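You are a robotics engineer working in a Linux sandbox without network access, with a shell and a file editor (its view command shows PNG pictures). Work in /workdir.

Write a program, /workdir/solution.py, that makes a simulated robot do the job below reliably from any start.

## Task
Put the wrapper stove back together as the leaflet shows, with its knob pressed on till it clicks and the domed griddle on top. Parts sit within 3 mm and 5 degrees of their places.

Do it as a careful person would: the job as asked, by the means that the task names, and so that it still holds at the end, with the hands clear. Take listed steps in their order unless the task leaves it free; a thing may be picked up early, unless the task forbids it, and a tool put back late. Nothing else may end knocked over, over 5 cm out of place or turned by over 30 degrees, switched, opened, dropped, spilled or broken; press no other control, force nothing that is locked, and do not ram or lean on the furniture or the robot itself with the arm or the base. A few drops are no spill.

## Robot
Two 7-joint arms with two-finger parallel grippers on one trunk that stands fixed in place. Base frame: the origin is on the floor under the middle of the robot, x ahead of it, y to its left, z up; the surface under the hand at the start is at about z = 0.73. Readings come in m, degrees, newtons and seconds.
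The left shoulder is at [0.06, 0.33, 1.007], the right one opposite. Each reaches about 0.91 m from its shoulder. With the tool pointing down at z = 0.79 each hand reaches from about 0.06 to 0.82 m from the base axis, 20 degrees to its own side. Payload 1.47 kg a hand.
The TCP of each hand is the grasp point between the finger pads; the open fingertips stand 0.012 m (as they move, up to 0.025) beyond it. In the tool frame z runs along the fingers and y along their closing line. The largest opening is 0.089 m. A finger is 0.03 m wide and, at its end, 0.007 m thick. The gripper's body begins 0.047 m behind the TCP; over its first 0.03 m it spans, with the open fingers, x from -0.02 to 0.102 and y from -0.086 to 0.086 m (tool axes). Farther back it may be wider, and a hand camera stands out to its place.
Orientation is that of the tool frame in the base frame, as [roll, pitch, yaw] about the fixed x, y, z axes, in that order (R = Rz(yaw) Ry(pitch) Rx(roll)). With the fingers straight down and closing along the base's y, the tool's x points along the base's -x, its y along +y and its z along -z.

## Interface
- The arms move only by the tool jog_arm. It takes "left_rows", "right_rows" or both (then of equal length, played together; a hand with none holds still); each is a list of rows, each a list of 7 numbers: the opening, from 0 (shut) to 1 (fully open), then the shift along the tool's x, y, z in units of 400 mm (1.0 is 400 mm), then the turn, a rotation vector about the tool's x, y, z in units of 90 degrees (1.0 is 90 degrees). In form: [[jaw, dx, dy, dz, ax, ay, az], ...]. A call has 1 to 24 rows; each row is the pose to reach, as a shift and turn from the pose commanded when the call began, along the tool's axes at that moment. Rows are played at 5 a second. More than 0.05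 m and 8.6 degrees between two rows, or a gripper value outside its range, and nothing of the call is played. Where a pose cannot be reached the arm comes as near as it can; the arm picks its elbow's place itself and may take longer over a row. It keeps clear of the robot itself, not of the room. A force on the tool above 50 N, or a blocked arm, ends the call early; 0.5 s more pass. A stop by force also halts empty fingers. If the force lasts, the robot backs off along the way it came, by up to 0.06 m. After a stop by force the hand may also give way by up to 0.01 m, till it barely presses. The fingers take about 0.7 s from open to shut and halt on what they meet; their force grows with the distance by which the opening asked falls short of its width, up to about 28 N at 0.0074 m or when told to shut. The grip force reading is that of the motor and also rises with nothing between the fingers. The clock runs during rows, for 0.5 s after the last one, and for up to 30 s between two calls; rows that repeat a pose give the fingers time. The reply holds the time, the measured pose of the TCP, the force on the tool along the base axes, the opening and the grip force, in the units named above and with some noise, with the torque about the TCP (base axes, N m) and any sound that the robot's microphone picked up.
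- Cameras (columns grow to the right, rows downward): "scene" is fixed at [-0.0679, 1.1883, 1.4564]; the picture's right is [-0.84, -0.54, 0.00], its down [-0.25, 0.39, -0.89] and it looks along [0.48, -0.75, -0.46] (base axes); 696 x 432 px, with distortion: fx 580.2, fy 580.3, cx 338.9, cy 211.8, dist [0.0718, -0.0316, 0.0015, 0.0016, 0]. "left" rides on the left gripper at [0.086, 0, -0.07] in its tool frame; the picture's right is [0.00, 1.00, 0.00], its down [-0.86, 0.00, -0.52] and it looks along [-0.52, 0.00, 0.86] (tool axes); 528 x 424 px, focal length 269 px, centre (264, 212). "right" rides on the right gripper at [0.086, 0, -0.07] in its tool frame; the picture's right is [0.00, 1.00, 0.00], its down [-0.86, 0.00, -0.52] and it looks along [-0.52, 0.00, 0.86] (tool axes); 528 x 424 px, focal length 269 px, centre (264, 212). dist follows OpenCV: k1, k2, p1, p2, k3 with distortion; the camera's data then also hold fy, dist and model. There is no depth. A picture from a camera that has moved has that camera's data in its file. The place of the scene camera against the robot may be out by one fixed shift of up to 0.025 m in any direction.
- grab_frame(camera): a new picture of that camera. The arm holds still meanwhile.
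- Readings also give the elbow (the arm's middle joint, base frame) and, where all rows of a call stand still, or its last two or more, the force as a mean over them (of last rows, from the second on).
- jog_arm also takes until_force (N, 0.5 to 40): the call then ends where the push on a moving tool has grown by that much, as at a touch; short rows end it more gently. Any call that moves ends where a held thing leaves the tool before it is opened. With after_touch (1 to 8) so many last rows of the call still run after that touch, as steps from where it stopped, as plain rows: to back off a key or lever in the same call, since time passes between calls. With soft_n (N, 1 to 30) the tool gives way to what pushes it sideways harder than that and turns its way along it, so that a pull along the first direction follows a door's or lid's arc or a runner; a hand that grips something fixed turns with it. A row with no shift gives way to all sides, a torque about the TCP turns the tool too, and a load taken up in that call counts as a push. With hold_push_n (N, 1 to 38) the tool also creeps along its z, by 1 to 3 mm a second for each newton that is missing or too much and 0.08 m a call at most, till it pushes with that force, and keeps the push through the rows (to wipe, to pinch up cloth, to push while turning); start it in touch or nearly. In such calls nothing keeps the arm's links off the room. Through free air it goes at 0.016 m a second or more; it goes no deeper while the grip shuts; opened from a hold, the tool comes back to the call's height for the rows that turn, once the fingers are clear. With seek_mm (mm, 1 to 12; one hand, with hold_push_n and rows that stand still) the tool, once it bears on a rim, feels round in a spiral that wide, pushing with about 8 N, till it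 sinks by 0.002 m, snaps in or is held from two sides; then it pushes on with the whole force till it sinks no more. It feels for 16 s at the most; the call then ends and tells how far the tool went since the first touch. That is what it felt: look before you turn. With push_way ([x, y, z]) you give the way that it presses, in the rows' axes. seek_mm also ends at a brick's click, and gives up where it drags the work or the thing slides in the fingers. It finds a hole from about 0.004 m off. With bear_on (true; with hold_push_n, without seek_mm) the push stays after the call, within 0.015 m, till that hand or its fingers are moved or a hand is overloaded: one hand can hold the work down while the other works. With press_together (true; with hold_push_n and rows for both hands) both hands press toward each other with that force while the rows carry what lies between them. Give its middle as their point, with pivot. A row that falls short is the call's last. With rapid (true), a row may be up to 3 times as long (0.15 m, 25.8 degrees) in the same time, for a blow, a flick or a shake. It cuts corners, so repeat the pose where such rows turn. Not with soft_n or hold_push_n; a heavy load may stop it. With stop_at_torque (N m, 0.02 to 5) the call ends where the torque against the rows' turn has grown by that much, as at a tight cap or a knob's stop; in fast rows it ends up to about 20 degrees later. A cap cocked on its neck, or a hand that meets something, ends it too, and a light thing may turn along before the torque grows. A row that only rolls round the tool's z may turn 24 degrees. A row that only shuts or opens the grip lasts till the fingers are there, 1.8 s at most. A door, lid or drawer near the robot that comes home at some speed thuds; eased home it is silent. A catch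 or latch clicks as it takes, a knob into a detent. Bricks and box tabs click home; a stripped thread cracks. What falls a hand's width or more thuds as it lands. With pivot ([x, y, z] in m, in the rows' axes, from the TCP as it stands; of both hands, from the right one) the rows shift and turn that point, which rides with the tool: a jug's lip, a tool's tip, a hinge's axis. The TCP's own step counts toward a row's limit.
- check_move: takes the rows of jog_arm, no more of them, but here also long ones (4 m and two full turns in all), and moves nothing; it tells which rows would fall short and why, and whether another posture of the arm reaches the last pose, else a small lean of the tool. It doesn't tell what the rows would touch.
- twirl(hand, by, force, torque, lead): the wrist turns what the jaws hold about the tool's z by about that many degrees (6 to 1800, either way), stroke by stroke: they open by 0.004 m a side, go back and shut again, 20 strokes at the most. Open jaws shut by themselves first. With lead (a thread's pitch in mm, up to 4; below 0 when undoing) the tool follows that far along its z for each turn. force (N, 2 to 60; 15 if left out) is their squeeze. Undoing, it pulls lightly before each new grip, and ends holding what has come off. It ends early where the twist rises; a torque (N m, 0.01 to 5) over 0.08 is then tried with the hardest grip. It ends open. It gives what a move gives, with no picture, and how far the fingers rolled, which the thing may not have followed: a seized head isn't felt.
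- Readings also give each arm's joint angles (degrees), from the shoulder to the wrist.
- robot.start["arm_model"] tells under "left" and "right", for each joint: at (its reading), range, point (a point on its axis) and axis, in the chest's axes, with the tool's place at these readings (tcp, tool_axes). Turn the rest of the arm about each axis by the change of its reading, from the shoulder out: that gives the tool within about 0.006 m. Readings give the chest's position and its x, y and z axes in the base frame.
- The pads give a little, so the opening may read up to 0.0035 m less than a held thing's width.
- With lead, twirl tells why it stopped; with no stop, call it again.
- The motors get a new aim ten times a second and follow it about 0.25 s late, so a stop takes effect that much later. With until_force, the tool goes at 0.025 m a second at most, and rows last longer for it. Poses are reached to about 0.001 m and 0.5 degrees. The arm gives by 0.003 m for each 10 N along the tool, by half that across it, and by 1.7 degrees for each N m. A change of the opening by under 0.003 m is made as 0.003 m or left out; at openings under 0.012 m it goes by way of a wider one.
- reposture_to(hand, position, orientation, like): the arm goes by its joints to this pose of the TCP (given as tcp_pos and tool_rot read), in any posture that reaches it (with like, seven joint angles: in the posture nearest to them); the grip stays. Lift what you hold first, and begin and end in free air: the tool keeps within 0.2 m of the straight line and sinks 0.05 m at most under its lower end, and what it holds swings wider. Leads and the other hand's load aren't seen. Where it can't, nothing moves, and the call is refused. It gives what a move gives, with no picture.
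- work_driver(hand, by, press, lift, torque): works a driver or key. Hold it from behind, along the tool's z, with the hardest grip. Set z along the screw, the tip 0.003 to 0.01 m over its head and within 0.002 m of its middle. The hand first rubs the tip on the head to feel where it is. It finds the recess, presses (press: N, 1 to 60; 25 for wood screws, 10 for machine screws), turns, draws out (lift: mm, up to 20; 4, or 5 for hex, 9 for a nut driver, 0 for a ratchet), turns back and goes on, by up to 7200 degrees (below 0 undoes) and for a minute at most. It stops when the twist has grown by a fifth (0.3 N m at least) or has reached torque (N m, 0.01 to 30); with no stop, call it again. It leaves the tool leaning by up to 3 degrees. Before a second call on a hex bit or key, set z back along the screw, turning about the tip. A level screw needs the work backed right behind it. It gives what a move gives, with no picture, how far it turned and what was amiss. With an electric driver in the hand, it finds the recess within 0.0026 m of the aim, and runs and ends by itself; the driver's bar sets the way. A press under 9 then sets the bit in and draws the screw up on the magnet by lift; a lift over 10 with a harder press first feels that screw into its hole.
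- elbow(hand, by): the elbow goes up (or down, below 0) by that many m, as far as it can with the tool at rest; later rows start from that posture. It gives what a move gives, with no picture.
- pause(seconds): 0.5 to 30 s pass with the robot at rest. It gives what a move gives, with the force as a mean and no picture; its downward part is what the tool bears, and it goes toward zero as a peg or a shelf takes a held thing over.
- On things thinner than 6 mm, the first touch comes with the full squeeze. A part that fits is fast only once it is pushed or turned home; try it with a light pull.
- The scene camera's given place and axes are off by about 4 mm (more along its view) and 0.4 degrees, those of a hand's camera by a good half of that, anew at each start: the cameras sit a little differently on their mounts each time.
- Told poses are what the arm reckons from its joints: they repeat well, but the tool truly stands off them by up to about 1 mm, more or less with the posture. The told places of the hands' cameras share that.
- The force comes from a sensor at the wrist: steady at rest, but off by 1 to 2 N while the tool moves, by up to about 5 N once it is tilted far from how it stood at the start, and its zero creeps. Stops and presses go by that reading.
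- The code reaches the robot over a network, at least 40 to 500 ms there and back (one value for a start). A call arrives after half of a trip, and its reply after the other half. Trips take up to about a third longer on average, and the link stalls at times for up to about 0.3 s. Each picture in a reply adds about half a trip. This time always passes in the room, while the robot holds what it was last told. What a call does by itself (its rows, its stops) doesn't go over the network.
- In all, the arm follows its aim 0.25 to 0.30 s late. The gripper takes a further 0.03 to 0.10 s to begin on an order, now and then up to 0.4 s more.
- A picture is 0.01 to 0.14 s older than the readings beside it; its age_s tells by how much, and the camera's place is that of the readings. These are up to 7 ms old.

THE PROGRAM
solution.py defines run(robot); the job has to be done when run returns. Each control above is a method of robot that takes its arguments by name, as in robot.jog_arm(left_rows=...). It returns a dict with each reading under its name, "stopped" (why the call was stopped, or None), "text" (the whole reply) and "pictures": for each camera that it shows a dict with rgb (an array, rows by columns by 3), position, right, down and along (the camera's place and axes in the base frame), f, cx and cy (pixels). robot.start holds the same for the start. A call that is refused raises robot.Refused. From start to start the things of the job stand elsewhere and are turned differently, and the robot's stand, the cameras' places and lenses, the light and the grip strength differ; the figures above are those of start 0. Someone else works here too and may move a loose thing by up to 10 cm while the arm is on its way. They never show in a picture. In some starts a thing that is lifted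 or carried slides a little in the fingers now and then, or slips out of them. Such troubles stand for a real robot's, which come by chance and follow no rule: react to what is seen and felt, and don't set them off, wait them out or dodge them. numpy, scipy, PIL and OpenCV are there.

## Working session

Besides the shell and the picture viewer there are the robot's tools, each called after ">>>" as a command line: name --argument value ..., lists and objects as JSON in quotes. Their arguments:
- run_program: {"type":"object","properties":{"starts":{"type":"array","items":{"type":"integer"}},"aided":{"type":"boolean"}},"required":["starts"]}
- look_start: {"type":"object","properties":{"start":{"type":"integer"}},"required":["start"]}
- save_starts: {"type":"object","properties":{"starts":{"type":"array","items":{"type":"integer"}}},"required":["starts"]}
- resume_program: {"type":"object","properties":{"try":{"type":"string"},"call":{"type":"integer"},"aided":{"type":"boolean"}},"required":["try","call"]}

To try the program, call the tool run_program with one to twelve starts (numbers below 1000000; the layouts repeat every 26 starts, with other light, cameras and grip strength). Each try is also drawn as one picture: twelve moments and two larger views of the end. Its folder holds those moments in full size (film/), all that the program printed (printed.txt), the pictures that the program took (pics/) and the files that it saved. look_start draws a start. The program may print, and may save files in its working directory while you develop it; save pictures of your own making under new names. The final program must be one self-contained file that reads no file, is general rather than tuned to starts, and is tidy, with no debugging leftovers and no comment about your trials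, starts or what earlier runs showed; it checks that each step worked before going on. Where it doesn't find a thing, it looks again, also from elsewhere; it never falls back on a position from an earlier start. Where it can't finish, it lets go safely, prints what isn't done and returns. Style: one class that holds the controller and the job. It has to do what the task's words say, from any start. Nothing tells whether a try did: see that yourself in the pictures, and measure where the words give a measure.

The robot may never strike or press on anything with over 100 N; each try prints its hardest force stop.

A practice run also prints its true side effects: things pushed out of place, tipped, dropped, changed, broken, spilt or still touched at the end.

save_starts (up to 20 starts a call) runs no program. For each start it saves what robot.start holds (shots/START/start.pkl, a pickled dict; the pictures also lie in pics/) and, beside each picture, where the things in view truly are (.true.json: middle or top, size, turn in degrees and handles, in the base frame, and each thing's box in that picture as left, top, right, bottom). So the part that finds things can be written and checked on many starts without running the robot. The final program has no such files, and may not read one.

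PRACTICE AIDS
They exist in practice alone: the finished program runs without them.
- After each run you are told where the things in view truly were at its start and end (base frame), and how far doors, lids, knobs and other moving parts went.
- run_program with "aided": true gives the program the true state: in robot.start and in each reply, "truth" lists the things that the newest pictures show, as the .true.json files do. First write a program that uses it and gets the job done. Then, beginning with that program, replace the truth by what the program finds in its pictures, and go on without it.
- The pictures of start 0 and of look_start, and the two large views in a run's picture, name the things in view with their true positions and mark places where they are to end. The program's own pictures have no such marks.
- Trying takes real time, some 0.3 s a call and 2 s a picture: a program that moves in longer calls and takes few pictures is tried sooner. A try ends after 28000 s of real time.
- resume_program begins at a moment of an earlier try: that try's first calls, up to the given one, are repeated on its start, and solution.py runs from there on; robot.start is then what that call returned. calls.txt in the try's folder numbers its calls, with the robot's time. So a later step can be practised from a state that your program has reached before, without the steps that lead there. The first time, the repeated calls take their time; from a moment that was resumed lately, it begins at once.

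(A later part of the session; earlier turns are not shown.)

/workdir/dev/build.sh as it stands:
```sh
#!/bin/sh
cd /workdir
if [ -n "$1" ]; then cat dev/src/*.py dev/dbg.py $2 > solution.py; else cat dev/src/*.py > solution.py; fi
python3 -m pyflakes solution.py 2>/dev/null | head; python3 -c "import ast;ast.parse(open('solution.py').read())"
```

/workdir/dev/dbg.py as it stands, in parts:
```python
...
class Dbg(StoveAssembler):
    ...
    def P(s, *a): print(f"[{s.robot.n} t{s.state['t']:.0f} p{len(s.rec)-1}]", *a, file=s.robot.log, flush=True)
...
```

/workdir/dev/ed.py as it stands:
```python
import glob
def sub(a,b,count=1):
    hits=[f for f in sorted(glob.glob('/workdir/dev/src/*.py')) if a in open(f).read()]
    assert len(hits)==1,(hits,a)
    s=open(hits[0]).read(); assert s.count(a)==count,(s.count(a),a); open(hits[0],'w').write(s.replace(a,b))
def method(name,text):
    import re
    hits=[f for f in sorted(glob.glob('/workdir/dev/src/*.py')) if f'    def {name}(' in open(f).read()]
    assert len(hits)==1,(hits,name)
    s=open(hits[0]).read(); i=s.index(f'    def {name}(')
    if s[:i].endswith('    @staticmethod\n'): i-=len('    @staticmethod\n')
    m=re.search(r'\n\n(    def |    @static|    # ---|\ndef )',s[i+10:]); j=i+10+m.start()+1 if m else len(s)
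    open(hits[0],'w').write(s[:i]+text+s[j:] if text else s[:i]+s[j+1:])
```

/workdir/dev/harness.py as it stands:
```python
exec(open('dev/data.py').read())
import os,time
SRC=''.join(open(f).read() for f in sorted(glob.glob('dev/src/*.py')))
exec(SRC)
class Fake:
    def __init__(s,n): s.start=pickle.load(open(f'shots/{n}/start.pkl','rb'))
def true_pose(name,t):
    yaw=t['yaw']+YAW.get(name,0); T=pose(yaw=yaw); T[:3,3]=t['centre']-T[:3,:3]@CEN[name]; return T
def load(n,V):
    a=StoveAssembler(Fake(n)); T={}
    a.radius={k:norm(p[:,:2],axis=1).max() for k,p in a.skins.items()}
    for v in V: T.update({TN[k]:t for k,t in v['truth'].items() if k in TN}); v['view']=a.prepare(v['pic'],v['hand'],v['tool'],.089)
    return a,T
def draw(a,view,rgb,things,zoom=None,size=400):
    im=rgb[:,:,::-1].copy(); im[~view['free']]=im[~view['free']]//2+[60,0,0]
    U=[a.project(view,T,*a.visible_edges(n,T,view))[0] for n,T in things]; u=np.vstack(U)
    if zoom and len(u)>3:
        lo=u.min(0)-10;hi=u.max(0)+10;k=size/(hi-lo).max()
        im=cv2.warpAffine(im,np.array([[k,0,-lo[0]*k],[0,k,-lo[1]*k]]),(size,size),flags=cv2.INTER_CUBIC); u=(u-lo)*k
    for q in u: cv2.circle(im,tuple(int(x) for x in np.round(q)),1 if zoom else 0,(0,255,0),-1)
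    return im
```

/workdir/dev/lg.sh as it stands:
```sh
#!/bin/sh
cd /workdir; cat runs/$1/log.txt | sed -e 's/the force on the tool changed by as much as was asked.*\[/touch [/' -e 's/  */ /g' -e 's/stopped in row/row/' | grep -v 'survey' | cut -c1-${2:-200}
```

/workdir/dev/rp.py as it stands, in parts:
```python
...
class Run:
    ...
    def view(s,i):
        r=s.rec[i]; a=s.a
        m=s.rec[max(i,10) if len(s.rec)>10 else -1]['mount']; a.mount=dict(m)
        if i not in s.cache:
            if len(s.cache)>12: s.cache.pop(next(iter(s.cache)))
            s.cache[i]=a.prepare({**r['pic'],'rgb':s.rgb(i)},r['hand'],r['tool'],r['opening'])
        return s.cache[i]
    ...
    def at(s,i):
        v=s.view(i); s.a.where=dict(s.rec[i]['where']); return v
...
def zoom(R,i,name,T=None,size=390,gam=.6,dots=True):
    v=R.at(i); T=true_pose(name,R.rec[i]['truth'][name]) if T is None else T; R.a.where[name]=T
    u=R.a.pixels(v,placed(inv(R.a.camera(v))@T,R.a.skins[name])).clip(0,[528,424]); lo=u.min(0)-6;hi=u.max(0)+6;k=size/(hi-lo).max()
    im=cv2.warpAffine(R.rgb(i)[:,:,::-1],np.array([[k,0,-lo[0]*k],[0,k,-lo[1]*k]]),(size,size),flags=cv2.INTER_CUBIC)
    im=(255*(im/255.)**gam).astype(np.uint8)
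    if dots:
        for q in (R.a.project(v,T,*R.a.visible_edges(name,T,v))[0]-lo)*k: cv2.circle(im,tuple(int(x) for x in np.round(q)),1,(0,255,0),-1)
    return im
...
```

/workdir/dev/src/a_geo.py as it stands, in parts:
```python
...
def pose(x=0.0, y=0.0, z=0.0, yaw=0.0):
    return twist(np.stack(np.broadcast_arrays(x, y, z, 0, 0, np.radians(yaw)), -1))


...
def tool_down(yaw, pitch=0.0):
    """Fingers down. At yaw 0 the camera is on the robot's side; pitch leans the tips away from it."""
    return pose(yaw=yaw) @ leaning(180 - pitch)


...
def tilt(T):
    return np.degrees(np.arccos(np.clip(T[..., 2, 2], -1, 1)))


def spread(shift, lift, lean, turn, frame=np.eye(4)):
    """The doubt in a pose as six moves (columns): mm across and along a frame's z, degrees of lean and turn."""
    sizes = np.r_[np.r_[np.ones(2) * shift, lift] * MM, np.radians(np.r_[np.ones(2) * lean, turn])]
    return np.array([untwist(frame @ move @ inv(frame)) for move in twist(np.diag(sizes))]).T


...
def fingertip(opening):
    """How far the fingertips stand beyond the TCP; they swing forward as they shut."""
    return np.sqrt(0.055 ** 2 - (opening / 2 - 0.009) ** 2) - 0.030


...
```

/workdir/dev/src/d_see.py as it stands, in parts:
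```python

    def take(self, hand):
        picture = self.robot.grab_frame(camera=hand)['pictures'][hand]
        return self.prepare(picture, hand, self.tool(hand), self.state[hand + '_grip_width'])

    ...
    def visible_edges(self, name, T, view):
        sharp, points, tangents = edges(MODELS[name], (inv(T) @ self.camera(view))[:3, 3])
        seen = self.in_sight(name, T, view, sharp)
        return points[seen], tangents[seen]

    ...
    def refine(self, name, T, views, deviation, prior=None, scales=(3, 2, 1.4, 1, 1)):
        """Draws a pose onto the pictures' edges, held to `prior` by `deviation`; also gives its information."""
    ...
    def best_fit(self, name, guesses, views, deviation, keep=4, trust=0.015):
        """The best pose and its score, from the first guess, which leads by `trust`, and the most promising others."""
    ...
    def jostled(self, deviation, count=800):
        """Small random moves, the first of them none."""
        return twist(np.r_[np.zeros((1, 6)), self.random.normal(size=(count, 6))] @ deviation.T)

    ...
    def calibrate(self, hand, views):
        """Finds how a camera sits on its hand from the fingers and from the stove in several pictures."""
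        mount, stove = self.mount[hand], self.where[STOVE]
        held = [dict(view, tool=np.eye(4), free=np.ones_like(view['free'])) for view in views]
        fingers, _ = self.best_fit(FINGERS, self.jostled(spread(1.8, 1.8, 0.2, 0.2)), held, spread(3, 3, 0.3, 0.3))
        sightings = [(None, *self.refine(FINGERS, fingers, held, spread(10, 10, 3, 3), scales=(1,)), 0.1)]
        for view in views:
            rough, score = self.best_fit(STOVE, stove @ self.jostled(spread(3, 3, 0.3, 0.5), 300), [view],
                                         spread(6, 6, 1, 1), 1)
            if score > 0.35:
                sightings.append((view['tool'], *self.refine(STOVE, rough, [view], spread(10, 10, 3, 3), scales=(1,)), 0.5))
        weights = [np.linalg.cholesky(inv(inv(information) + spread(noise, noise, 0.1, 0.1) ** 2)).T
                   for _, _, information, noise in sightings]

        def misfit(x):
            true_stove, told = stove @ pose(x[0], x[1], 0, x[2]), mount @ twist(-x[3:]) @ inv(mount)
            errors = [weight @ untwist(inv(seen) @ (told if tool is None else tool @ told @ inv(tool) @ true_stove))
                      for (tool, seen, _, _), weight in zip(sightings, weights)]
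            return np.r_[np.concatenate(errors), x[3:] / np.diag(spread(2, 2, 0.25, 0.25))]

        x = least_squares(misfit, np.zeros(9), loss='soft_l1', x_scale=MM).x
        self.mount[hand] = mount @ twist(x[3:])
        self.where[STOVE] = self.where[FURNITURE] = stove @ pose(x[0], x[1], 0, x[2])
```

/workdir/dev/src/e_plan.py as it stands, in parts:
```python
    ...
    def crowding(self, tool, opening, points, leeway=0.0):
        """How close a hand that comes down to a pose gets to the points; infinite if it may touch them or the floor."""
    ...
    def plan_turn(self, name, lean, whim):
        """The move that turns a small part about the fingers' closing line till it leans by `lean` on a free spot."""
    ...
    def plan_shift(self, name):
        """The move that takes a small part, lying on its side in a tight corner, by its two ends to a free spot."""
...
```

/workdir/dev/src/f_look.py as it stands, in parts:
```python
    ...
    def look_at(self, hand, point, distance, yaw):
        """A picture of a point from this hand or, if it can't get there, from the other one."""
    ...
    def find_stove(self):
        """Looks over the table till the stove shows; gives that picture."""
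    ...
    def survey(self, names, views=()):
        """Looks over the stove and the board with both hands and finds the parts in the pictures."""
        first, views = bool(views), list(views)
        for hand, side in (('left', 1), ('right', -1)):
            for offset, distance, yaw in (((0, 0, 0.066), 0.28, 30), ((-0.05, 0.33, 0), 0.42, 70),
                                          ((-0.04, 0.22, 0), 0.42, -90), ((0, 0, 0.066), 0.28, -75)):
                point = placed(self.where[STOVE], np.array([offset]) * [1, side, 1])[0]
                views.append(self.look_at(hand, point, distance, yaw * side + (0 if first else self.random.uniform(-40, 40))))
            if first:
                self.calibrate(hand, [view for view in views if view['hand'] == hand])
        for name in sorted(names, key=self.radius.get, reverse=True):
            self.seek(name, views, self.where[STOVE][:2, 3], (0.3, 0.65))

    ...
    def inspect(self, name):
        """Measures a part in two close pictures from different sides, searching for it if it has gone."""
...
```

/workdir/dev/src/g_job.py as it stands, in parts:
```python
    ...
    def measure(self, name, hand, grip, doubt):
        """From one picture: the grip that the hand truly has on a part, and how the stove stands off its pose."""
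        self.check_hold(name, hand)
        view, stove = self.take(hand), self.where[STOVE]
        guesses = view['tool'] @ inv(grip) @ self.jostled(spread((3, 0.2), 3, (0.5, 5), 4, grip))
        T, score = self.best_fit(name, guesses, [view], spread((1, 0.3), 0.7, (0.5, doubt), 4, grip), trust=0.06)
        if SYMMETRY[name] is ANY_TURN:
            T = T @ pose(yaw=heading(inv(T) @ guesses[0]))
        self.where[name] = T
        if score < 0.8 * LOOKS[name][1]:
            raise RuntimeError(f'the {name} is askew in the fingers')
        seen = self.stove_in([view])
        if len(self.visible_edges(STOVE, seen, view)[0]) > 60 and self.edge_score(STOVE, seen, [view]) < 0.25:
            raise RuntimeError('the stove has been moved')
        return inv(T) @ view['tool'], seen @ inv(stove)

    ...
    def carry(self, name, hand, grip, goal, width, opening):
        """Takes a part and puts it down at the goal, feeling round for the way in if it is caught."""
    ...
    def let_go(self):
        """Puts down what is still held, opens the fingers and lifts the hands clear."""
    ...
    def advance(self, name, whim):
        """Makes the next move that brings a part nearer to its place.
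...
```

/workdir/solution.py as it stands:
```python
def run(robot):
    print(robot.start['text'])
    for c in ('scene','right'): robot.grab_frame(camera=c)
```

View /workdir/o.png

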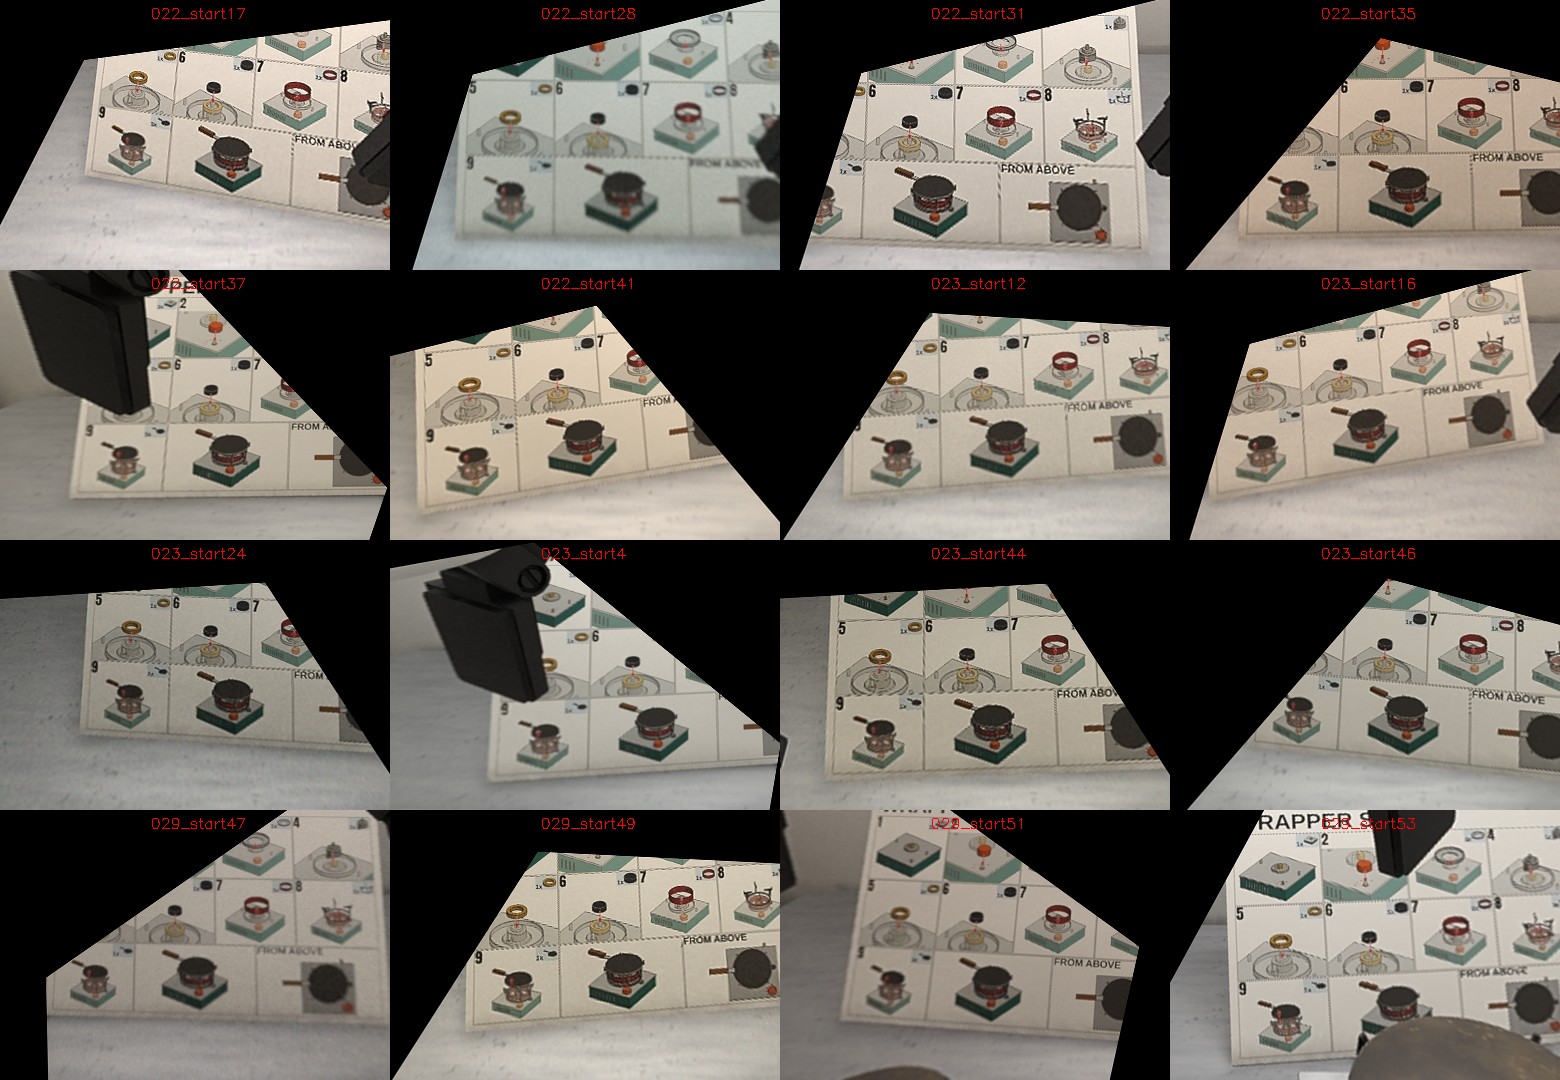

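```bash
cd /workdir; dev/build.sh; awk 'length>120{print FILENAME":"FNR": "$0}' dev/src/*.py; python3 -m pyflakes solution.py; wc solution.py
```

```text
dev/src/d_see.py:346:                 sightings.append((view['tool'], *self.refine(STOVE, rough, [view], spread(10, 10, 3, 3), scales=(1,)), 0.5))
dev/src/e_plan.py:52:         gap = min(norm(local - local.clip(*box), axis=1).min(initial=0.02) - 0.005 * (k > 3) for k, box in enumerate(boxes))
dev/src/e_plan.py:119:         hold = np.minimum(fingertip(width) - 0.002 - waist[..., 2], 0.015 - np.abs(waist[..., 0])).clip(0, 0.008).sum(-1)
dev/src/e_plan.py:127:         onward = np.array([self.crowding(stop @ pose(z=0.03) @ tool_down(0), opening + 0.016, others) for stop in stops])
dev/src/f_look.py:34:                 views.append(self.look_at(hand, point, distance, yaw * side + (0 if first else self.random.uniform(-40, 40))))
 1457  9988 80405 solution.py
python3.13: No module named pyflakes
```

```bash
cd /workdir; cat > dev/e8.py <<'E'
import sys; sys.path.insert(0,'dev')
from ed import *
sub('''                sightings.append((view['tool'], *self.refine(STOVE, rough, [view], spread(10, 10, 3, 3), scales=(1,)), 0.5))
''','''                sightings.append((view['tool'], *self.refine(STOVE, rough, [view], loose, scales=(1,)), 0.5))
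''')
sub("held, spread(10, 10, 3, 3), scales=(1,))","held, loose, scales=(1,))")
sub("mount, stove = self.mount[hand], self.where[STOVE]\n","mount, stove, loose = self.mount[hand], self.where[STOVE], spread(10, 10, 3, 3)\n")
sub('''        gap = min(norm(local - local.clip(*box), axis=1).min(initial=0.02) - 0.005 * (k > 3) for k, box in enumerate(boxes))
''','''        gaps = np.array([norm(local - local.clip(*box), axis=1).min(initial=0.02) for box in boxes])
        gap = min(gaps[:4].min(), gaps[4:].min() - 0.005)
''')
sub('''        hold = np.minimum(fingertip(width) - 0.002 - waist[..., 2], 0.015 - np.abs(waist[..., 0])).clip(0, 0.008).sum(-1)
''','''        on_pads = np.minimum(fingertip(width) - 0.002 - waist[..., 2], 0.015 - np.abs(waist[..., 0]))
        hold = on_pads.clip(0, 0.008).sum(-1)
''')
sub('''        onward = np.array([self.crowding(stop @ pose(z=0.03) @ tool_down(0), opening + 0.016, others) for stop in stops])
''','''        onward = np.array([self.crowding(T, opening + 0.016, others) for T in stops @ pose(z=0.03) @ tool_down(0)])
''')
sub('''                views.append(self.look_at(hand, point, distance, yaw * side + (0 if first else self.random.uniform(-40, 40))))
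''','''                change = 0 if first else self.random.uniform(-40, 40)
                views.append(self.look_at(hand, point, distance, yaw * side + change))
''')
sub('''        """Looks over the stove and the board with both hands and finds the parts in the pictures."""''',
'''        """Looks over the stove and the board with both hands and finds the parts in the pictures.

        The first survey, which is given the picture of the stove, also calibrates the cameras.
        """''')
sub('''    def take(self, hand):''','''    # ------------------------------------------------------------------------------ matching models to pictures

    def take(self, hand):''')
E
python3 dev/e8.py; cat > dev/mis2.py <<'E'
def _turn(s, name, lean):
    s.inspect(name); old = dict(WAISTS); WAISTS[CAP] = (38, 52, 0, 15 if lean == 90 else 11.3); m = s.plan_turn(name, lean, 0); WAISTS.update(old)
    if not m: s.P('MISCHIEF no plan', name, lean); return False
    s.P('MISCHIEF', name, lean); s.carry(name, *m)
    return True
def _assemble(s):
    s.survey(ORDER, [s.find_stove()])
    for name in (KNOB, CAP, HEAD):
        try:
            if _turn(s, name, 90):
                s.inspect(name); m = s.plan_shift(name); s.P('SHIFT', name, bool(m))
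                if m: s.carry(name, *m)
            for _ in range(4):
                s.inspect(name)
                if tilt(s.where[name]) < 30: break
                s.advance(name, 0)
        except (RuntimeError, s.robot.Refused): s.let_go()
Dbg.assemble = _assemble
E
dev/build.sh dbg dev/mis2.py; python3 - <<'E'
import ast,re
s=''.join(open(f).read() for f in sorted(__import__('glob').glob('/workdir/dev/src/*.py')))
t=ast.parse(s)
names=[n.name for n in ast.walk(t) if isinstance(n,ast.FunctionDef)]+[x.id for n in t.body if isinstance(n,ast.Assign) for x in ast.walk(n.targets[0]) if isinstance(x,ast.Name)]
print([n for n in names if len(re.findall(r'\b'+n+r'\b',s))<2])
for f in ast.walk(t):
    if isinstance(f,ast.FunctionDef):
        st={x.id for x in ast.walk(f) if isinstance(x,ast.Name) and isinstance(x.ctx,ast.Store)}|{a.arg for a in f.args.args}; ld={x.id for x in ast.walk(f) if isinstance(x,ast.Name) and isinstance(x.ctx,ast.Load)}
        if st-ld-{'_','self'}: print(f.name,st-ld)
E
```

```text
['__init__']
```

>>> run_program --starts '[63,64]' --aided true

```text
start 63: the program ran to its end; ended at 181 s after 63 calls; force stops 0; side effects: none; picture: runs/032_start63/film.png
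truly, at the start (base frame, m): drip dish middle [0.555, 0.194, 0.746], turned -90.0 degrees; burner head middle [0.78, -0.188, 0.761], turned -2.0 degrees; brass flame ring middle [0.517, -0.18, 0.743], turned -92.0 degrees; burner cap middle [0.569, -0.366, 0.746], turned -14.0 degrees; red wind guard middle [0.544, 0.372, 0.756], turned 11.0 degrees; pan support middle [0.781, 0.4, 0.775], turned 173.0 degrees; domed wrapper griddle middle [0.744, -0.331, 0.752], turned -1.0 degrees; gas knob middle [0.511, -0.065, 0.748], turned 104.0 degrees; stove body middle [0.678, -0.013, 0.788], turned -90.0 degrees; white prep board middle [0.645, -0.013, 0.734], turned -90.0 degrees
truly, at the end (base frame, m): drip dish middle [0.555, 0.194, 0.746], turned -90.0 degrees; burner head middle [0.751, -0.199, 0.761], turned 6.0 degrees; brass flame ring middle [0.517, -0.18, 0.743], turned -92.0 degrees; burner cap middle [0.569, -0.366, 0.746], turned -14.0 degrees; red wind guard middle [0.544, 0.372, 0.756], turned 11.0 degrees; pan support middle [0.781, 0.4, 0.775], turned 173.0 degrees; domed wrapper griddle middle [0.744, -0.331, 0.752], turned -1.0 degrees; gas knob middle [0.504, -0.011, 0.748], turned 105.0 degrees; stove body middle [0.678, -0.013, 0.788], turned -90.0 degrees; white prep board middle [0.645, -0.013, 0.734], turned -90.0 degrees; stove leaflet middle [0.973, -0.002, 0.863], turned -89.0 degrees

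start 64: the program ran to its end; ended at 379 s after 142 calls; force stops 0; side effects: none; picture: runs/032_start64/film.png
truly, at the start (base frame, m): drip dish middle [0.505, 0.094, 0.746], turned -90.0 degrees; burner head middle [0.703, -0.298, 0.761], turned -90.0 degrees; brass flame ring middle [0.609, -0.265, 0.743], turned -1.0 degrees; burner cap middle [0.434, -0.394, 0.746], turned -19.0 degrees; red wind guard middle [0.497, 0.259, 0.756], turned -90.0 degrees; pan support middle [0.713, 0.263, 0.777], turned -108.0 degrees; domed wrapper griddle middle [0.667, -0.549, 0.752], turned -150.0 degrees; gas knob middle [0.45, -0.243, 0.748], turned -140.0 degrees; stove body middle [0.628, -0.113, 0.788], turned -90.0 degrees
truly, at the end (base frame, m): drip dish middle [0.505, 0.094, 0.746], turned -90.0 degrees; burner head middle [0.703, -0.298, 0.761], turned -90.0 degrees; brass flame ring middle [0.609, -0.265, 0.743], turned -1.0 degrees; burner cap middle [0.453, -0.356, 0.757], turned -32.0 degrees; red wind guard middle [0.497, 0.259, 0.756], turned -90.0 degrees; pan support middle [0.713, 0.263, 0.777], turned -108.0 degrees; domed wrapper griddle middle [0.667, -0.549, 0.752], turned -150.0 degrees; gas knob middle [0.547, -0.43, 0.748], turned -162.0 degrees; stove body middle [0.628, -0.113, 0.788], turned -90.0 degrees; white prep board middle [0.595, -0.113, 0.734], turned -90.0 degrees; stove leaflet middle [0.914, -0.131, 0.863], turned -86.0 degrees
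```

```bash
cd /workdir; for n in 63 64; do echo == $n; dev/lg.sh 032_start$n 140 | grep -v 'touch\|see.*True' | cut -d']' -f2-; done
```

```text
== 63
 MISCHIEF knob 90
 CARRY knob right yaw -15>-120 pitch 30>-60 [511. -64. 738.] > [ 529. -272. 757.]
 see knob right False sc 0.01 col 0.00 tilt 0 z 737.7 err [ 7.3 -53.2 -0.3 0. 0. ]
 LETGO RuntimeError: the knob has been moved
 MISCHIEF no plan burner cap 90
 MISCHIEF burner head 90
 CARRY burner head right yaw -137>-30 pitch -50>40 [ 781. -180. 738.] > [ 529. -272. 762.]
 lower gap 0.1 xy [0.1 0.3] F [-0.1, -0.5, -0.6] w 0.0619

 DROP burner head 0.0 after 4.6s moved [-44. -17. 106.] at [ 50. -184. 106.]
 LETGO RuntimeError: the right arm was held up: row 9 (right hand): the held thing left the tool; the commanded pose is now the
 END 83.253215759
== 64
 MISCHIEF knob 90
 CARRY knob right yaw -45>-90 pitch 20>-70 [ 449. -243. 738.] > [ 547. -313. 757.]
 lower gap -0.0 xy [ 0.1 -0.4] F [-0.6, 0.3, 0.2] w 0.0521
 held knob slide [-0.3 0. 0.1] [ 0.1 0. -0. ] sc 0.74/0.68 err [-0.4 0.3 1. 0.8 0. ] stove [0.2 0.9 1.1 0. 0.1] rel [-0.6 -0.5]
 lower gap 0.0 xy [-0.2 -0.1] F [0.7, -0.4, -0.5] w 0.0376
 SHIFT knob True
 CARRY knob right yaw -180>-180 pitch -5>-5 [ 551. -312. 758.] > [ 477. -313. 757.]
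 lower gap -0.1 xy [0.1 0.2] F [-0.5, 0.2, 0.1] w 0.0336
 held knob slide [-0.5 0. 0. ] [-0. 0. 1.3] sc 0.58/0.73 err [-0.6 0.6 0.4 0.7 0. ] stove [-0.5 0.1 -0.2 0. 0.1] rel [-0.1 0.5]
 lower gap 1.3 xy [0.2 0.5] F [-0.2, 0.3, -0.4] w 0.0199
 CARRY knob right yaw 91>120 pitch 28>-40 [ 478. -312. 759.] > [ 547. -433. 746.]
 lower gap -0.3 xy [0.3 0.3] F [-0.4, -0.1, -0.5] w 0.0525
 held knob slide [-1. 0.1 -0.5] [0.1 0.3 0.1] sc 0.73/0.00 err [-0.8 -0.6 -0.1 -0.1 0. ] stove [-0.9 0.3 0. 0. 0. ] rel [ 0.1 -
 lower gap 0.6 xy [0.5 0.3] F [-0.3, -0.2, -0.2] w 0.0376
 MISCHIEF burner cap 90
 CARRY burner cap right yaw -90>-120 pitch 20>-70 [ 433. -394. 739.] > [ 457. -353. 757.]
 lower gap -0.3 xy [0.7 0.4] F [0.1, 0.3, -0.4] w 0.0525
 held burner cap slide [-1. -0.1 0.2] [-0.3 0.1 0.1] sc 0.87/0.66 err [-0.2 -0. 0.4 0.2 0. ] stove [0.1 0.7 1.5 0. 0. ] rel [-
 lower gap -0.6 xy [ 0.7 -0.6] F [-0.3, -0.1, -0.3] w 0.0376
 SHIFT burner cap True
 CARRY burner cap right yaw 150>150 pitch 0>0 [ 448. -363. 757.] > [ 457. -353. 757.]
 lower gap -0.6 xy [ 0.2 -0.1] F [-0.7, 0.1, -0.4] w 0.0288
 held? burner cap [-1.6 1.5 -1.3 -1.5 0. ]
 LETGO RuntimeError: the burner cap is askew in the fingers
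 lower gap 25.8 xy [ 0.2 -0.4] F [-0.6, 0.1, 0.0] w 0.0164
 MISCHIEF no plan burner head 90
 END 107.518388676
```

```bash
cd /workdir; cat > dev/t24.py <<'E'
exec(open('dev/rp.py').read())
R=Run('032_start64'); a=R.a
for e in R.ev:
    if e[0]=='held':
        i=e[2]; v=R.at(i); T=v['tool']@inv(e[4]); T,sc=a.best_fit(e[1],T@a.jostled(spread((3,.2),3,(.5,5),4,e[4])),[v],spread((1,.3),.7,(.5,5),4,e[4]),trust=.06); print(e[1],i,e[3],round(sc,2),len(a.visible_edges(e[1],T,v)[0]))
        if not e[3]: cv2.imwrite('o.png',zoom(R,i,e[1],T))
E
timeout 100 python3 dev/t24.py
```

```text
knob 12 True 0.73 44
knob 16 True 0.55 17
knob 20 True 0.73 52
burner cap 26 True 0.87 55
burner cap 30 False 0.26 8
```

```bash
cd /workdir; python3 - <<'E'
import sys; sys.path.insert(0,'dev')
from ed import *
sub("        if score < 0.8 * LOOKS[name][1]:","        if len(self.visible_edges(name, T, view)[0]) > 15 and score < 0.8 * LOOKS[name][1]:")
E
dev/build.sh; awk 'length>120' solution.py; grep -n "truth\|open(\|pickle" solution.py; cp solution.py dev/final_033.py
```

```text
(no output)
```

>>> run_program --starts '[65,66,67,68,69,70,71,72,73,74,75,76]'

```text
start 65: the program ran to its end; ended at 722 s after 288 calls; force stops 0; side effects: none; picture: runs/033_start65/film.png
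truly, at the start (base frame, m): drip dish middle [0.505, 0.044, 0.746], turned -90.0 degrees; burner head middle [0.462, -0.511, 0.761], turned 104.0 degrees; brass flame ring middle [0.599, -0.336, 0.743], turned 42.0 degrees; burner cap middle [0.436, -0.063, 0.746], turned 29.0 degrees; red wind guard middle [0.454, 0.194, 0.756], turned 176.0 degrees; pan support middle [0.664, 0.258, 0.777], turned 30.0 degrees; domed wrapper griddle middle [0.746, -0.559, 0.751], turned 41.0 degrees; gas knob middle [0.436, -0.344, 0.748], turned 2.0 degrees; stove body middle [0.628, -0.163, 0.788], turned -90.0 degrees; white prep board middle [0.595, -0.163, 0.734], turned -90.0 degrees
truly, at the end (base frame, m): drip dish middle [0.638, -0.163, 0.812], turned -105.0 degrees; burner head middle [0.631, -0.163, 0.834], turned -90.0 degrees; brass flame ring middle [0.638, -0.163, 0.84], turned 72.0 degrees; burner cap middle [0.638, -0.163, 0.854], turned 17.0 degrees; red wind guard middle [0.638, -0.163, 0.826], turned 132.0 degrees; pan support middle [0.638, -0.162, 0.843], turned 90.0 degrees; domed wrapper griddle middle [0.639, -0.111, 0.886], turned 90.0 degrees; gas knob middle [0.54, -0.241, 0.816], turned 17.0 degrees
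Starting afresh: the burner cap has been moved.
The stove is put together.

start 66: the program ran to its end; ended at 785 s after 317 calls; force stops 0; side effects: none; picture: runs/033_start66/film.png
truly, at the start (base frame, m): drip dish middle [0.555, 0.094, 0.746], turned -90.0 degrees; burner head middle [0.518, -0.404, 0.761], turned 90.0 degrees; brass flame ring middle [0.472, -0.183, 0.743], turned 154.0 degrees; burner cap middle [0.508, -0.097, 0.746], turned 24.0 degrees; red wind guard middle [0.588, 0.322, 0.756], turned 180.0 degrees; pan support middle [0.771, 0.272, 0.777], turned 88.0 degrees; domed wrapper griddle middle [0.761, -0.533, 0.752], turned -53.0 degrees; gas knob middle [0.49, -0.293, 0.748], turned 77.0 degrees; stove body middle [0.678, -0.113, 0.788], turned -90.0 degrees; white prep board middle [0.645, -0.113, 0.734], turned -90.0 degrees
truly, at the end (base frame, m): drip dish middle [0.688, -0.113, 0.812], turned -105.0 degrees; red wind guard middle [0.688, -0.112, 0.826], turned 148.0 degrees; pan support middle [0.688, -0.113, 0.843], turned 90.0 degrees; domed wrapper griddle middle [0.689, -0.061, 0.886], turned 90.0 degrees; gas knob middle [0.59, -0.191, 0.816], turned 81.0 degrees
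Starting afresh: the fingers missed the knob.
The stove is put together.

start 67: the program ran to its end; ended at 725 s after 285 calls; force stops 0; side effects: none; picture: runs/033_start67/film.png
truly, at the start (base frame, m): drip dish middle [0.575, 0.204, 0.746], turned -89.0 degrees; burner head middle [0.753, -0.198, 0.761], turned -90.0 degrees; brass flame ring middle [0.679, -0.163, 0.743], turned 177.0 degrees; burner cap middle [0.478, -0.04, 0.746], turned -177.0 degrees; red wind guard middle [0.514, 0.382, 0.756], turned 60.0 degrees; pan support middle [0.745, 0.401, 0.777], turned 14.0 degrees; domed wrapper griddle middle [0.611, -0.4, 0.752], turned 128.0 degrees; gas knob middle [0.507, -0.145, 0.748], turned 127.0 degrees; stove body middle [0.678, -0.013, 0.788], turned -90.0 degrees; white prep board middle [0.645, -0.013, 0.734], turned -90.0 degrees
truly, at the end (base frame, m): drip dish middle [0.687, -0.013, 0.812], turned -105.0 degrees; red wind guard middle [0.687, -0.014, 0.826], turned 30.0 degrees; pan support middle [0.687, -0.013, 0.843], turned -90.0 degrees; domed wrapper griddle middle [0.688, 0.04, 0.886], turned 90.0 degrees; gas knob middle [0.59, -0.091, 0.816], turned 130.0 degrees
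The stove is put together.

start 68: the program ran to its end; ended at 825 s after 292 calls; force stops 0; side effects: none; picture: runs/033_start68/film.png
truly, at the start (base frame, m): drip dish middle [0.455, 0.094, 0.746], turned -90.0 degrees; burner head middle [0.4, -0.219, 0.761], turned -88.0 degrees; brass flame ring middle [0.668, -0.417, 0.743], turned -81.0 degrees; burner cap middle [0.448, -0.279, 0.746], turned -1.0 degrees; red wind guard middle [0.443, 0.293, 0.756], turned 56.0 degrees; pan support middle [0.684, 0.298, 0.776], turned 26.0 degrees; domed wrapper griddle middle [0.477, -0.51, 0.752], turned -70.0 degrees; gas knob middle [0.379, -0.128, 0.748], turned -125.0 degrees; stove body middle [0.578, -0.113, 0.788], turned -90.0 degrees; white prep board middle [0.545, -0.113, 0.734], turned -90.0 degrees
truly, at the end (base frame, m): drip dish middle [0.588, -0.113, 0.812], turned -105.0 degrees; burner head middle [0.581, -0.113, 0.834], turned -90.0 degrees; brass flame ring middle [0.589, -0.113, 0.84], turned -55.0 degrees; burner cap middle [0.589, -0.113, 0.854], turned 15.0 degrees; red wind guard middle [0.588, -0.114, 0.826], turned 25.0 degrees; pan support middle [0.588, -0.113, 0.843], turned -90.0 degrees; domed wrapper griddle middle [0.589, -0.061, 0.886], turned 90.0 degrees; gas knob middle [0.49, -0.191, 0.816], turned -141.0 degrees
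Starting afresh: the drip dish has been moved.
The stove is put together.

start 69: the program ran to its end; ended at 729 s after 275 calls; force stops 0; side effects: none; picture: runs/033_start69/film.png
truly, at the start (base frame, m): drip dish middle [0.425, 0.247, 0.746], turned -2.0 degrees; burner head middle [0.399, -0.141, 0.761], turned -169.0 degrees; brass flame ring middle [0.552, -0.237, 0.743], turned 13.0 degrees; burner cap middle [0.655, -0.245, 0.746], turned -156.0 degrees; red wind guard middle [0.456, 0.405, 0.756], turned 86.0 degrees; pan support middle [0.629, 0.243, 0.777], turned -92.0 degrees; domed wrapper griddle middle [0.577, -0.456, 0.752], turned -69.0 degrees; gas knob middle [0.368, -0.336, 0.746], turned 151.0 degrees; stove body middle [0.578, -0.013, 0.788], turned -90.0 degrees; white prep board middle [0.545, -0.013, 0.734], turned -90.0 degrees
truly, at the end (base frame, m): drip dish middle [0.588, -0.013, 0.812], turned -16.0 degrees; burner head middle [0.58, -0.013, 0.834], turned -90.0 degrees; brass flame ring middle [0.588, -0.013, 0.84], turned 27.0 degrees; burner cap middle [0.588, -0.013, 0.854], turned -126.0 degrees; red wind guard middle [0.589, -0.013, 0.826], turned 41.0 degrees; pan support middle [0.588, -0.013, 0.843], turned -90.0 degrees; domed wrapper griddle middle [0.589, 0.039, 0.886], turned 90.0 degrees; gas knob middle [0.49, -0.091, 0.816], turned -177.0 degrees
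The stove is put together.

start 70: the program ran to its end; ended at 776 s after 307 calls; force stops 0; side effects: none; picture: runs/033_start70/film.png
truly, at the start (base frame, m): drip dish middle [0.505, 0.144, 0.746], turned -90.0 degrees; burner head middle [0.723, -0.233, 0.761], turned -52.0 degrees; brass flame ring middle [0.617, -0.295, 0.743], turned 79.0 degrees; burner cap middle [0.418, -0.096, 0.744], turned 88.0 degrees; red wind guard middle [0.46, 0.32, 0.756], turned 139.0 degrees; pan support middle [0.772, 0.271, 0.777], turned 92.0 degrees; domed wrapper griddle middle [0.644, -0.498, 0.752], turned -105.0 degrees; gas knob middle [0.436, -0.215, 0.748], turned -148.0 degrees; stove body middle [0.628, -0.063, 0.788], turned -90.0 degrees; white prep board middle [0.595, -0.063, 0.734], turned -90.0 degrees
truly, at the end (base frame, m): drip dish middle [0.637, -0.063, 0.812], turned -105.0 degrees; burner head middle [0.631, -0.063, 0.834], turned -89.0 degrees; red wind guard middle [0.638, -0.063, 0.826], turned 108.0 degrees; pan support middle [0.638, -0.063, 0.843], turned 90.0 degrees; domed wrapper griddle middle [0.638, -0.011, 0.886], turned 90.0 degrees; gas knob middle [0.54, -0.141, 0.816], turned -148.0 degrees
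The stove is put together.

start 71: the program ran to its end; ended at 722 s after 270 calls; force stops 0; side effects: none; picture: runs/033_start71/film.png
truly, at the start (base frame, m): drip dish middle [0.555, 0.094, 0.746], turned -90.0 degrees; burner head middle [0.543, -0.297, 0.761], turned 35.0 degrees; brass flame ring middle [0.72, -0.289, 0.743], turned 19.0 degrees; burner cap middle [0.502, -0.019, 0.746], turned -130.0 degrees; red wind guard middle [0.53, 0.272, 0.756], turned 158.0 degrees; pan support middle [0.776, 0.284, 0.777], turned -24.0 degrees; domed wrapper griddle middle [0.668, -0.458, 0.752], turned -180.0 degrees; gas knob middle [0.494, -0.443, 0.748], turned 0.0 degrees; stove body middle [0.678, -0.113, 0.788], turned -90.0 degrees; white prep board middle [0.645, -0.113, 0.734], turned -90.0 degrees
truly, at the end (base frame, m): drip dish middle [0.688, -0.113, 0.812], turned -106.0 degrees; burner head middle [0.681, -0.113, 0.834], turned -91.0 degrees; brass flame ring middle [0.689, -0.113, 0.84], turned 49.0 degrees; burner cap middle [0.688, -0.112, 0.854], turned -147.0 degrees; red wind guard middle [0.688, -0.114, 0.826], turned 129.0 degrees; pan support middle [0.689, -0.113, 0.843], turned -90.0 degrees; domed wrapper griddle middle [0.689, -0.06, 0.886], turned 90.0 degrees; gas knob middle [0.59, -0.191, 0.816], turned 29.0 degrees
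The stove is put together.

start 72: the program ran to its end; ended at 698 s after 278 calls; force stops 0; side effects: none; picture: runs/033_start72/film.png
truly, at the start (base frame, m): drip dish middle [0.526, 0.172, 0.746], turned 47.0 degrees; burner head middle [0.781, -0.246, 0.761], turned -114.0 degrees; brass flame ring middle [0.676, -0.232, 0.743], turned -64.0 degrees; burner cap middle [0.471, -0.329, 0.745], turned -172.0 degrees; red wind guard middle [0.579, 0.376, 0.756], turned 87.0 degrees; pan support middle [0.8, 0.297, 0.777], turned -65.0 degrees; domed wrapper griddle middle [0.673, -0.404, 0.752], turned -2.0 degrees; gas knob middle [0.49, -0.222, 0.748], turned 74.0 degrees; stove body middle [0.678, -0.063, 0.788], turned -90.0 degrees; white prep board middle [0.645, -0.063, 0.734], turned -90.0 degrees
truly, at the end (base frame, m): drip dish middle [0.688, -0.063, 0.812], turned 31.0 degrees; burner head middle [0.681, -0.063, 0.834], turned -89.0 degrees; brass flame ring middle [0.689, -0.064, 0.84], turned -4.0 degrees; burner cap middle [0.689, -0.063, 0.854], turned 68.0 degrees; red wind guard middle [0.688, -0.063, 0.826], turned 43.0 degrees; pan support middle [0.688, -0.063, 0.843], turned -90.0 degrees; domed wrapper griddle middle [0.689, -0.011, 0.886], turned 90.0 degrees; gas knob middle [0.59, -0.141, 0.816], turned 73.0 degrees
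The stove is put together.

start 73: the program ran to its end; ended at 691 s after 257 calls; force stops 0; side effects: none; picture: runs/033_start73/film.png
truly, at the start (base frame, m): drip dish middle [0.455, 0.044, 0.746], turned -90.0 degrees; burner head middle [0.597, -0.335, 0.761], turned 49.0 degrees; brass flame ring middle [0.382, -0.336, 0.743], turned -65.0 degrees; burner cap middle [0.385, -0.185, 0.746], turned -55.0 degrees; red wind guard middle [0.414, 0.271, 0.754], turned 157.0 degrees; pan support middle [0.701, 0.202, 0.777], turned 69.0 degrees; domed wrapper griddle middle [0.608, -0.562, 0.752], turned 62.0 degrees; gas knob middle [0.408, -0.458, 0.748], turned 128.0 degrees; stove body middle [0.578, -0.163, 0.788], turned -90.0 degrees; white prep board middle [0.545, -0.163, 0.734], turned -90.0 degrees
truly, at the end (base frame, m): drip dish middle [0.588, -0.163, 0.812], turned -105.0 degrees; burner head middle [0.58, -0.163, 0.834], turned -90.0 degrees; brass flame ring middle [0.588, -0.163, 0.84], turned -50.0 degrees; burner cap middle [0.588, -0.163, 0.854], turned -55.0 degrees; red wind guard middle [0.587, -0.163, 0.826], turned 82.0 degrees; pan support middle [0.588, -0.163, 0.843], turned 90.0 degrees; domed wrapper griddle middle [0.588, -0.11, 0.886], turned 90.0 degrees; gas knob middle [0.49, -0.241, 0.816], turned 160.0 degrees; stove body middle [0.578, -0.163, 0.788], turned -90.0 degrees; white prep board middle [0.545, -0.163, 0.734], turned -90.0 degrees
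The stove is put together.

start 74: the program ran to its end; ended at 802 s after 310 calls; force stops 0; side effects: none; picture: runs/033_start74/film.png
truly, at the start (base frame, m): drip dish middle [0.555, 0.094, 0.746], turned -90.0 degrees; burner head middle [0.753, -0.298, 0.761], turned -90.0 degrees; brass flame ring middle [0.503, -0.101, 0.743], turned 7.0 degrees; burner cap middle [0.518, -0.327, 0.746], turned -156.0 degrees; red wind guard middle [0.538, 0.251, 0.756], turned -81.0 degrees; pan support middle [0.809, 0.277, 0.776], turned -12.0 degrees; domed wrapper griddle middle [0.742, -0.549, 0.752], turned -57.0 degrees; gas knob middle [0.503, -0.253, 0.748], turned -68.0 degrees; stove body middle [0.678, -0.113, 0.788], turned -90.0 degrees; white prep board middle [0.645, -0.113, 0.734], turned -90.0 degrees
truly, at the end (base frame, m): drip dish middle [0.687, -0.113, 0.812], turned -105.0 degrees; burner head middle [0.681, -0.113, 0.834], turned -90.0 degrees; red wind guard middle [0.687, -0.113, 0.826], turned -110.0 degrees; pan support middle [0.689, -0.113, 0.843], turned -90.0 degrees; domed wrapper griddle middle [0.689, -0.06, 0.886], turned 89.0 degrees; gas knob middle [0.59, -0.191, 0.816], turned -72.0 degrees
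The stove is put together.

start 75: the program ran to its end; ended at 629 s after 263 calls; force stops 0; side effects: none; picture: runs/033_start75/film.png
truly, at the start (base frame, m): drip dish middle [0.505, 0.144, 0.746], turned -90.0 degrees; burner head middle [0.718, -0.242, 0.761], turned -150.0 degrees; brass flame ring middle [0.427, -0.061, 0.743], turned 129.0 degrees; burner cap middle [0.593, -0.245, 0.746], turned 152.0 degrees; red wind guard middle [0.5, 0.349, 0.756], turned 79.0 degrees; pan support middle [0.746, 0.325, 0.776], turned 107.0 degrees; domed wrapper griddle middle [0.694, -0.461, 0.754], turned 91.0 degrees; gas knob middle [0.466, -0.182, 0.748], turned 100.0 degrees; stove body middle [0.628, -0.063, 0.788], turned -90.0 degrees; white prep board middle [0.595, -0.063, 0.734], turned -90.0 degrees
truly, at the end (base frame, m): drip dish middle [0.638, -0.063, 0.812], turned -106.0 degrees; burner head middle [0.631, -0.063, 0.834], turned -90.0 degrees; brass flame ring middle [0.639, -0.063, 0.84], turned 114.0 degrees; burner cap middle [0.639, -0.063, 0.854], turned 168.0 degrees; red wind guard middle [0.638, -0.063, 0.826], turned 52.0 degrees; pan support middle [0.639, -0.063, 0.843], turned 90.0 degrees; domed wrapper griddle middle [0.639, -0.01, 0.886], turned 89.0 degrees; gas knob middle [0.54, -0.141, 0.816], turned 101.0 degrees
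The stove is put together.

start 76: the program ran to its end; ended at 687 s after 280 calls; force stops 0; side effects: none; picture: runs/033_start76/film.png
truly, at the start (base frame, m): drip dish middle [0.505, 0.144, 0.746], turned -90.0 degrees; burner head middle [0.458, -0.271, 0.761], turned 79.0 degrees; brass flame ring middle [0.645, -0.282, 0.743], turned 64.0 degrees; burner cap middle [0.535, -0.298, 0.746], turned 66.0 degrees; red wind guard middle [0.497, 0.309, 0.756], turned -90.0 degrees; pan support middle [0.751, 0.284, 0.777], turned -9.0 degrees; domed wrapper griddle middle [0.603, -0.495, 0.752], turned -158.0 degrees; gas knob middle [0.435, -0.146, 0.748], turned -66.0 degrees; stove body middle [0.628, -0.063, 0.788], turned -90.0 degrees; white prep board middle [0.595, -0.063, 0.734], turned -90.0 degrees
truly, at the end (base frame, m): drip dish middle [0.638, -0.063, 0.812], turned -105.0 degrees; burner head middle [0.631, -0.063, 0.834], turned -90.0 degrees; red wind guard middle [0.638, -0.063, 0.826], turned -120.0 degrees; pan support middle [0.638, -0.063, 0.843], turned -90.0 degrees; domed wrapper griddle middle [0.638, -0.01, 0.886], turned 90.0 degrees; gas knob middle [0.54, -0.141, 0.816], turned -63.0 degrees
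The stove is put together.
```

```bash
cd /workdir; cat > dev/v4.py <<'E'
# last top view of the stove before the griddle, for each start of a run
import sys,glob,json,cv2,numpy as np
run=sys.argv[1]; ims=[]
for s in sys.argv[2:]:
    best=None
    for f in sorted(glob.glob(f'runs/{run}_start{s}/pics/*.png')):
        if 'scene' in f: continue
        im=cv2.imread(f); h=cv2.cvtColor(im,cv2.COLOR_BGR2HSV).astype(int)
        red=((h[...,0]<6)|(h[...,0]>172))&(h[...,1]>120)&(h[...,2]>50); yel=(h[...,0]>17)&(h[...,0]<34)&(h[...,1]>120)&(h[...,2]>110)
        if red[:260].sum()>1200 and yel[:260].sum()>300:
            y,x=np.nonzero(yel[:260]); c=(int(np.median(x)),int(np.median(y))); best=(f,cv2.getRectSubPix(im,(230,230),c))
    im=cv2.resize(best[1],(300,300),interpolation=cv2.INTER_CUBIC); cv2.putText(im,f"{s} {best[0].split('/')[-1]}",(4,16),0,.5,(255,0,0),2); ims.append(im)
while len(ims)%5: ims.append(0*ims[0])
cv2.imwrite('o.png',np.vstack([np.hstack(ims[k:k+5]) for k in range(0,len(ims),5)]))
E
python3 dev/v4.py 033 66 67 70 74 76; ls runs/033_start66/pics/*.png | sed 's/.*\///' | head -20 | tr '\n' ' '
```

```text
000_left.png 000_right.png 000_scene.png 003_right.png 010_left.png 012_left.png 017_left.png 020_left.png 028_right.png 031_right.png 036_right.png 039_right.png 042_right.png 044_right.png 048_right.png 058_right.png 060_right.png 063_right.png 065_right.png 069_right.png 
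```

View /workdir/o.png

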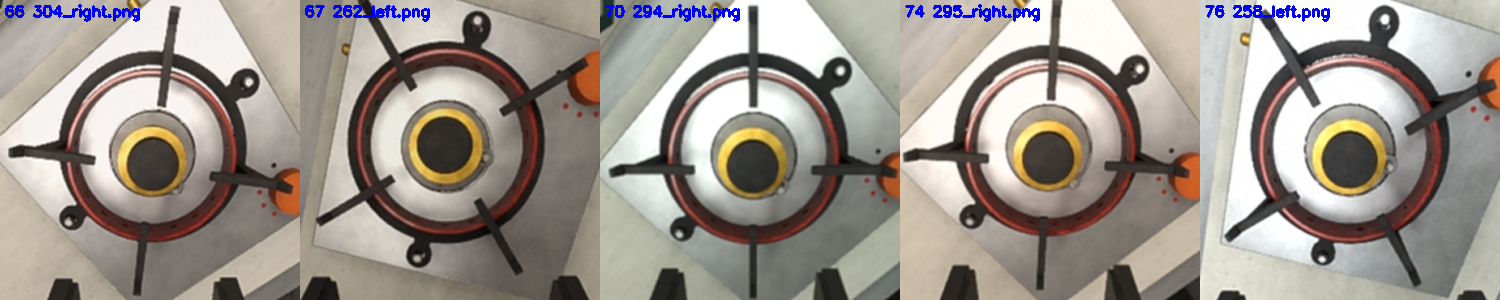

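```bash
cd /workdir; python3 - <<'E'
import cv2,numpy as np
ims=[cv2.resize(cv2.imread(f'runs/033_start66/pics/{n:03}_right.png'),(396,318)) for n in (44,48,58,63)]
cv2.imwrite('o.png',np.hstack(ims))
E
```

```text
(no output)
```

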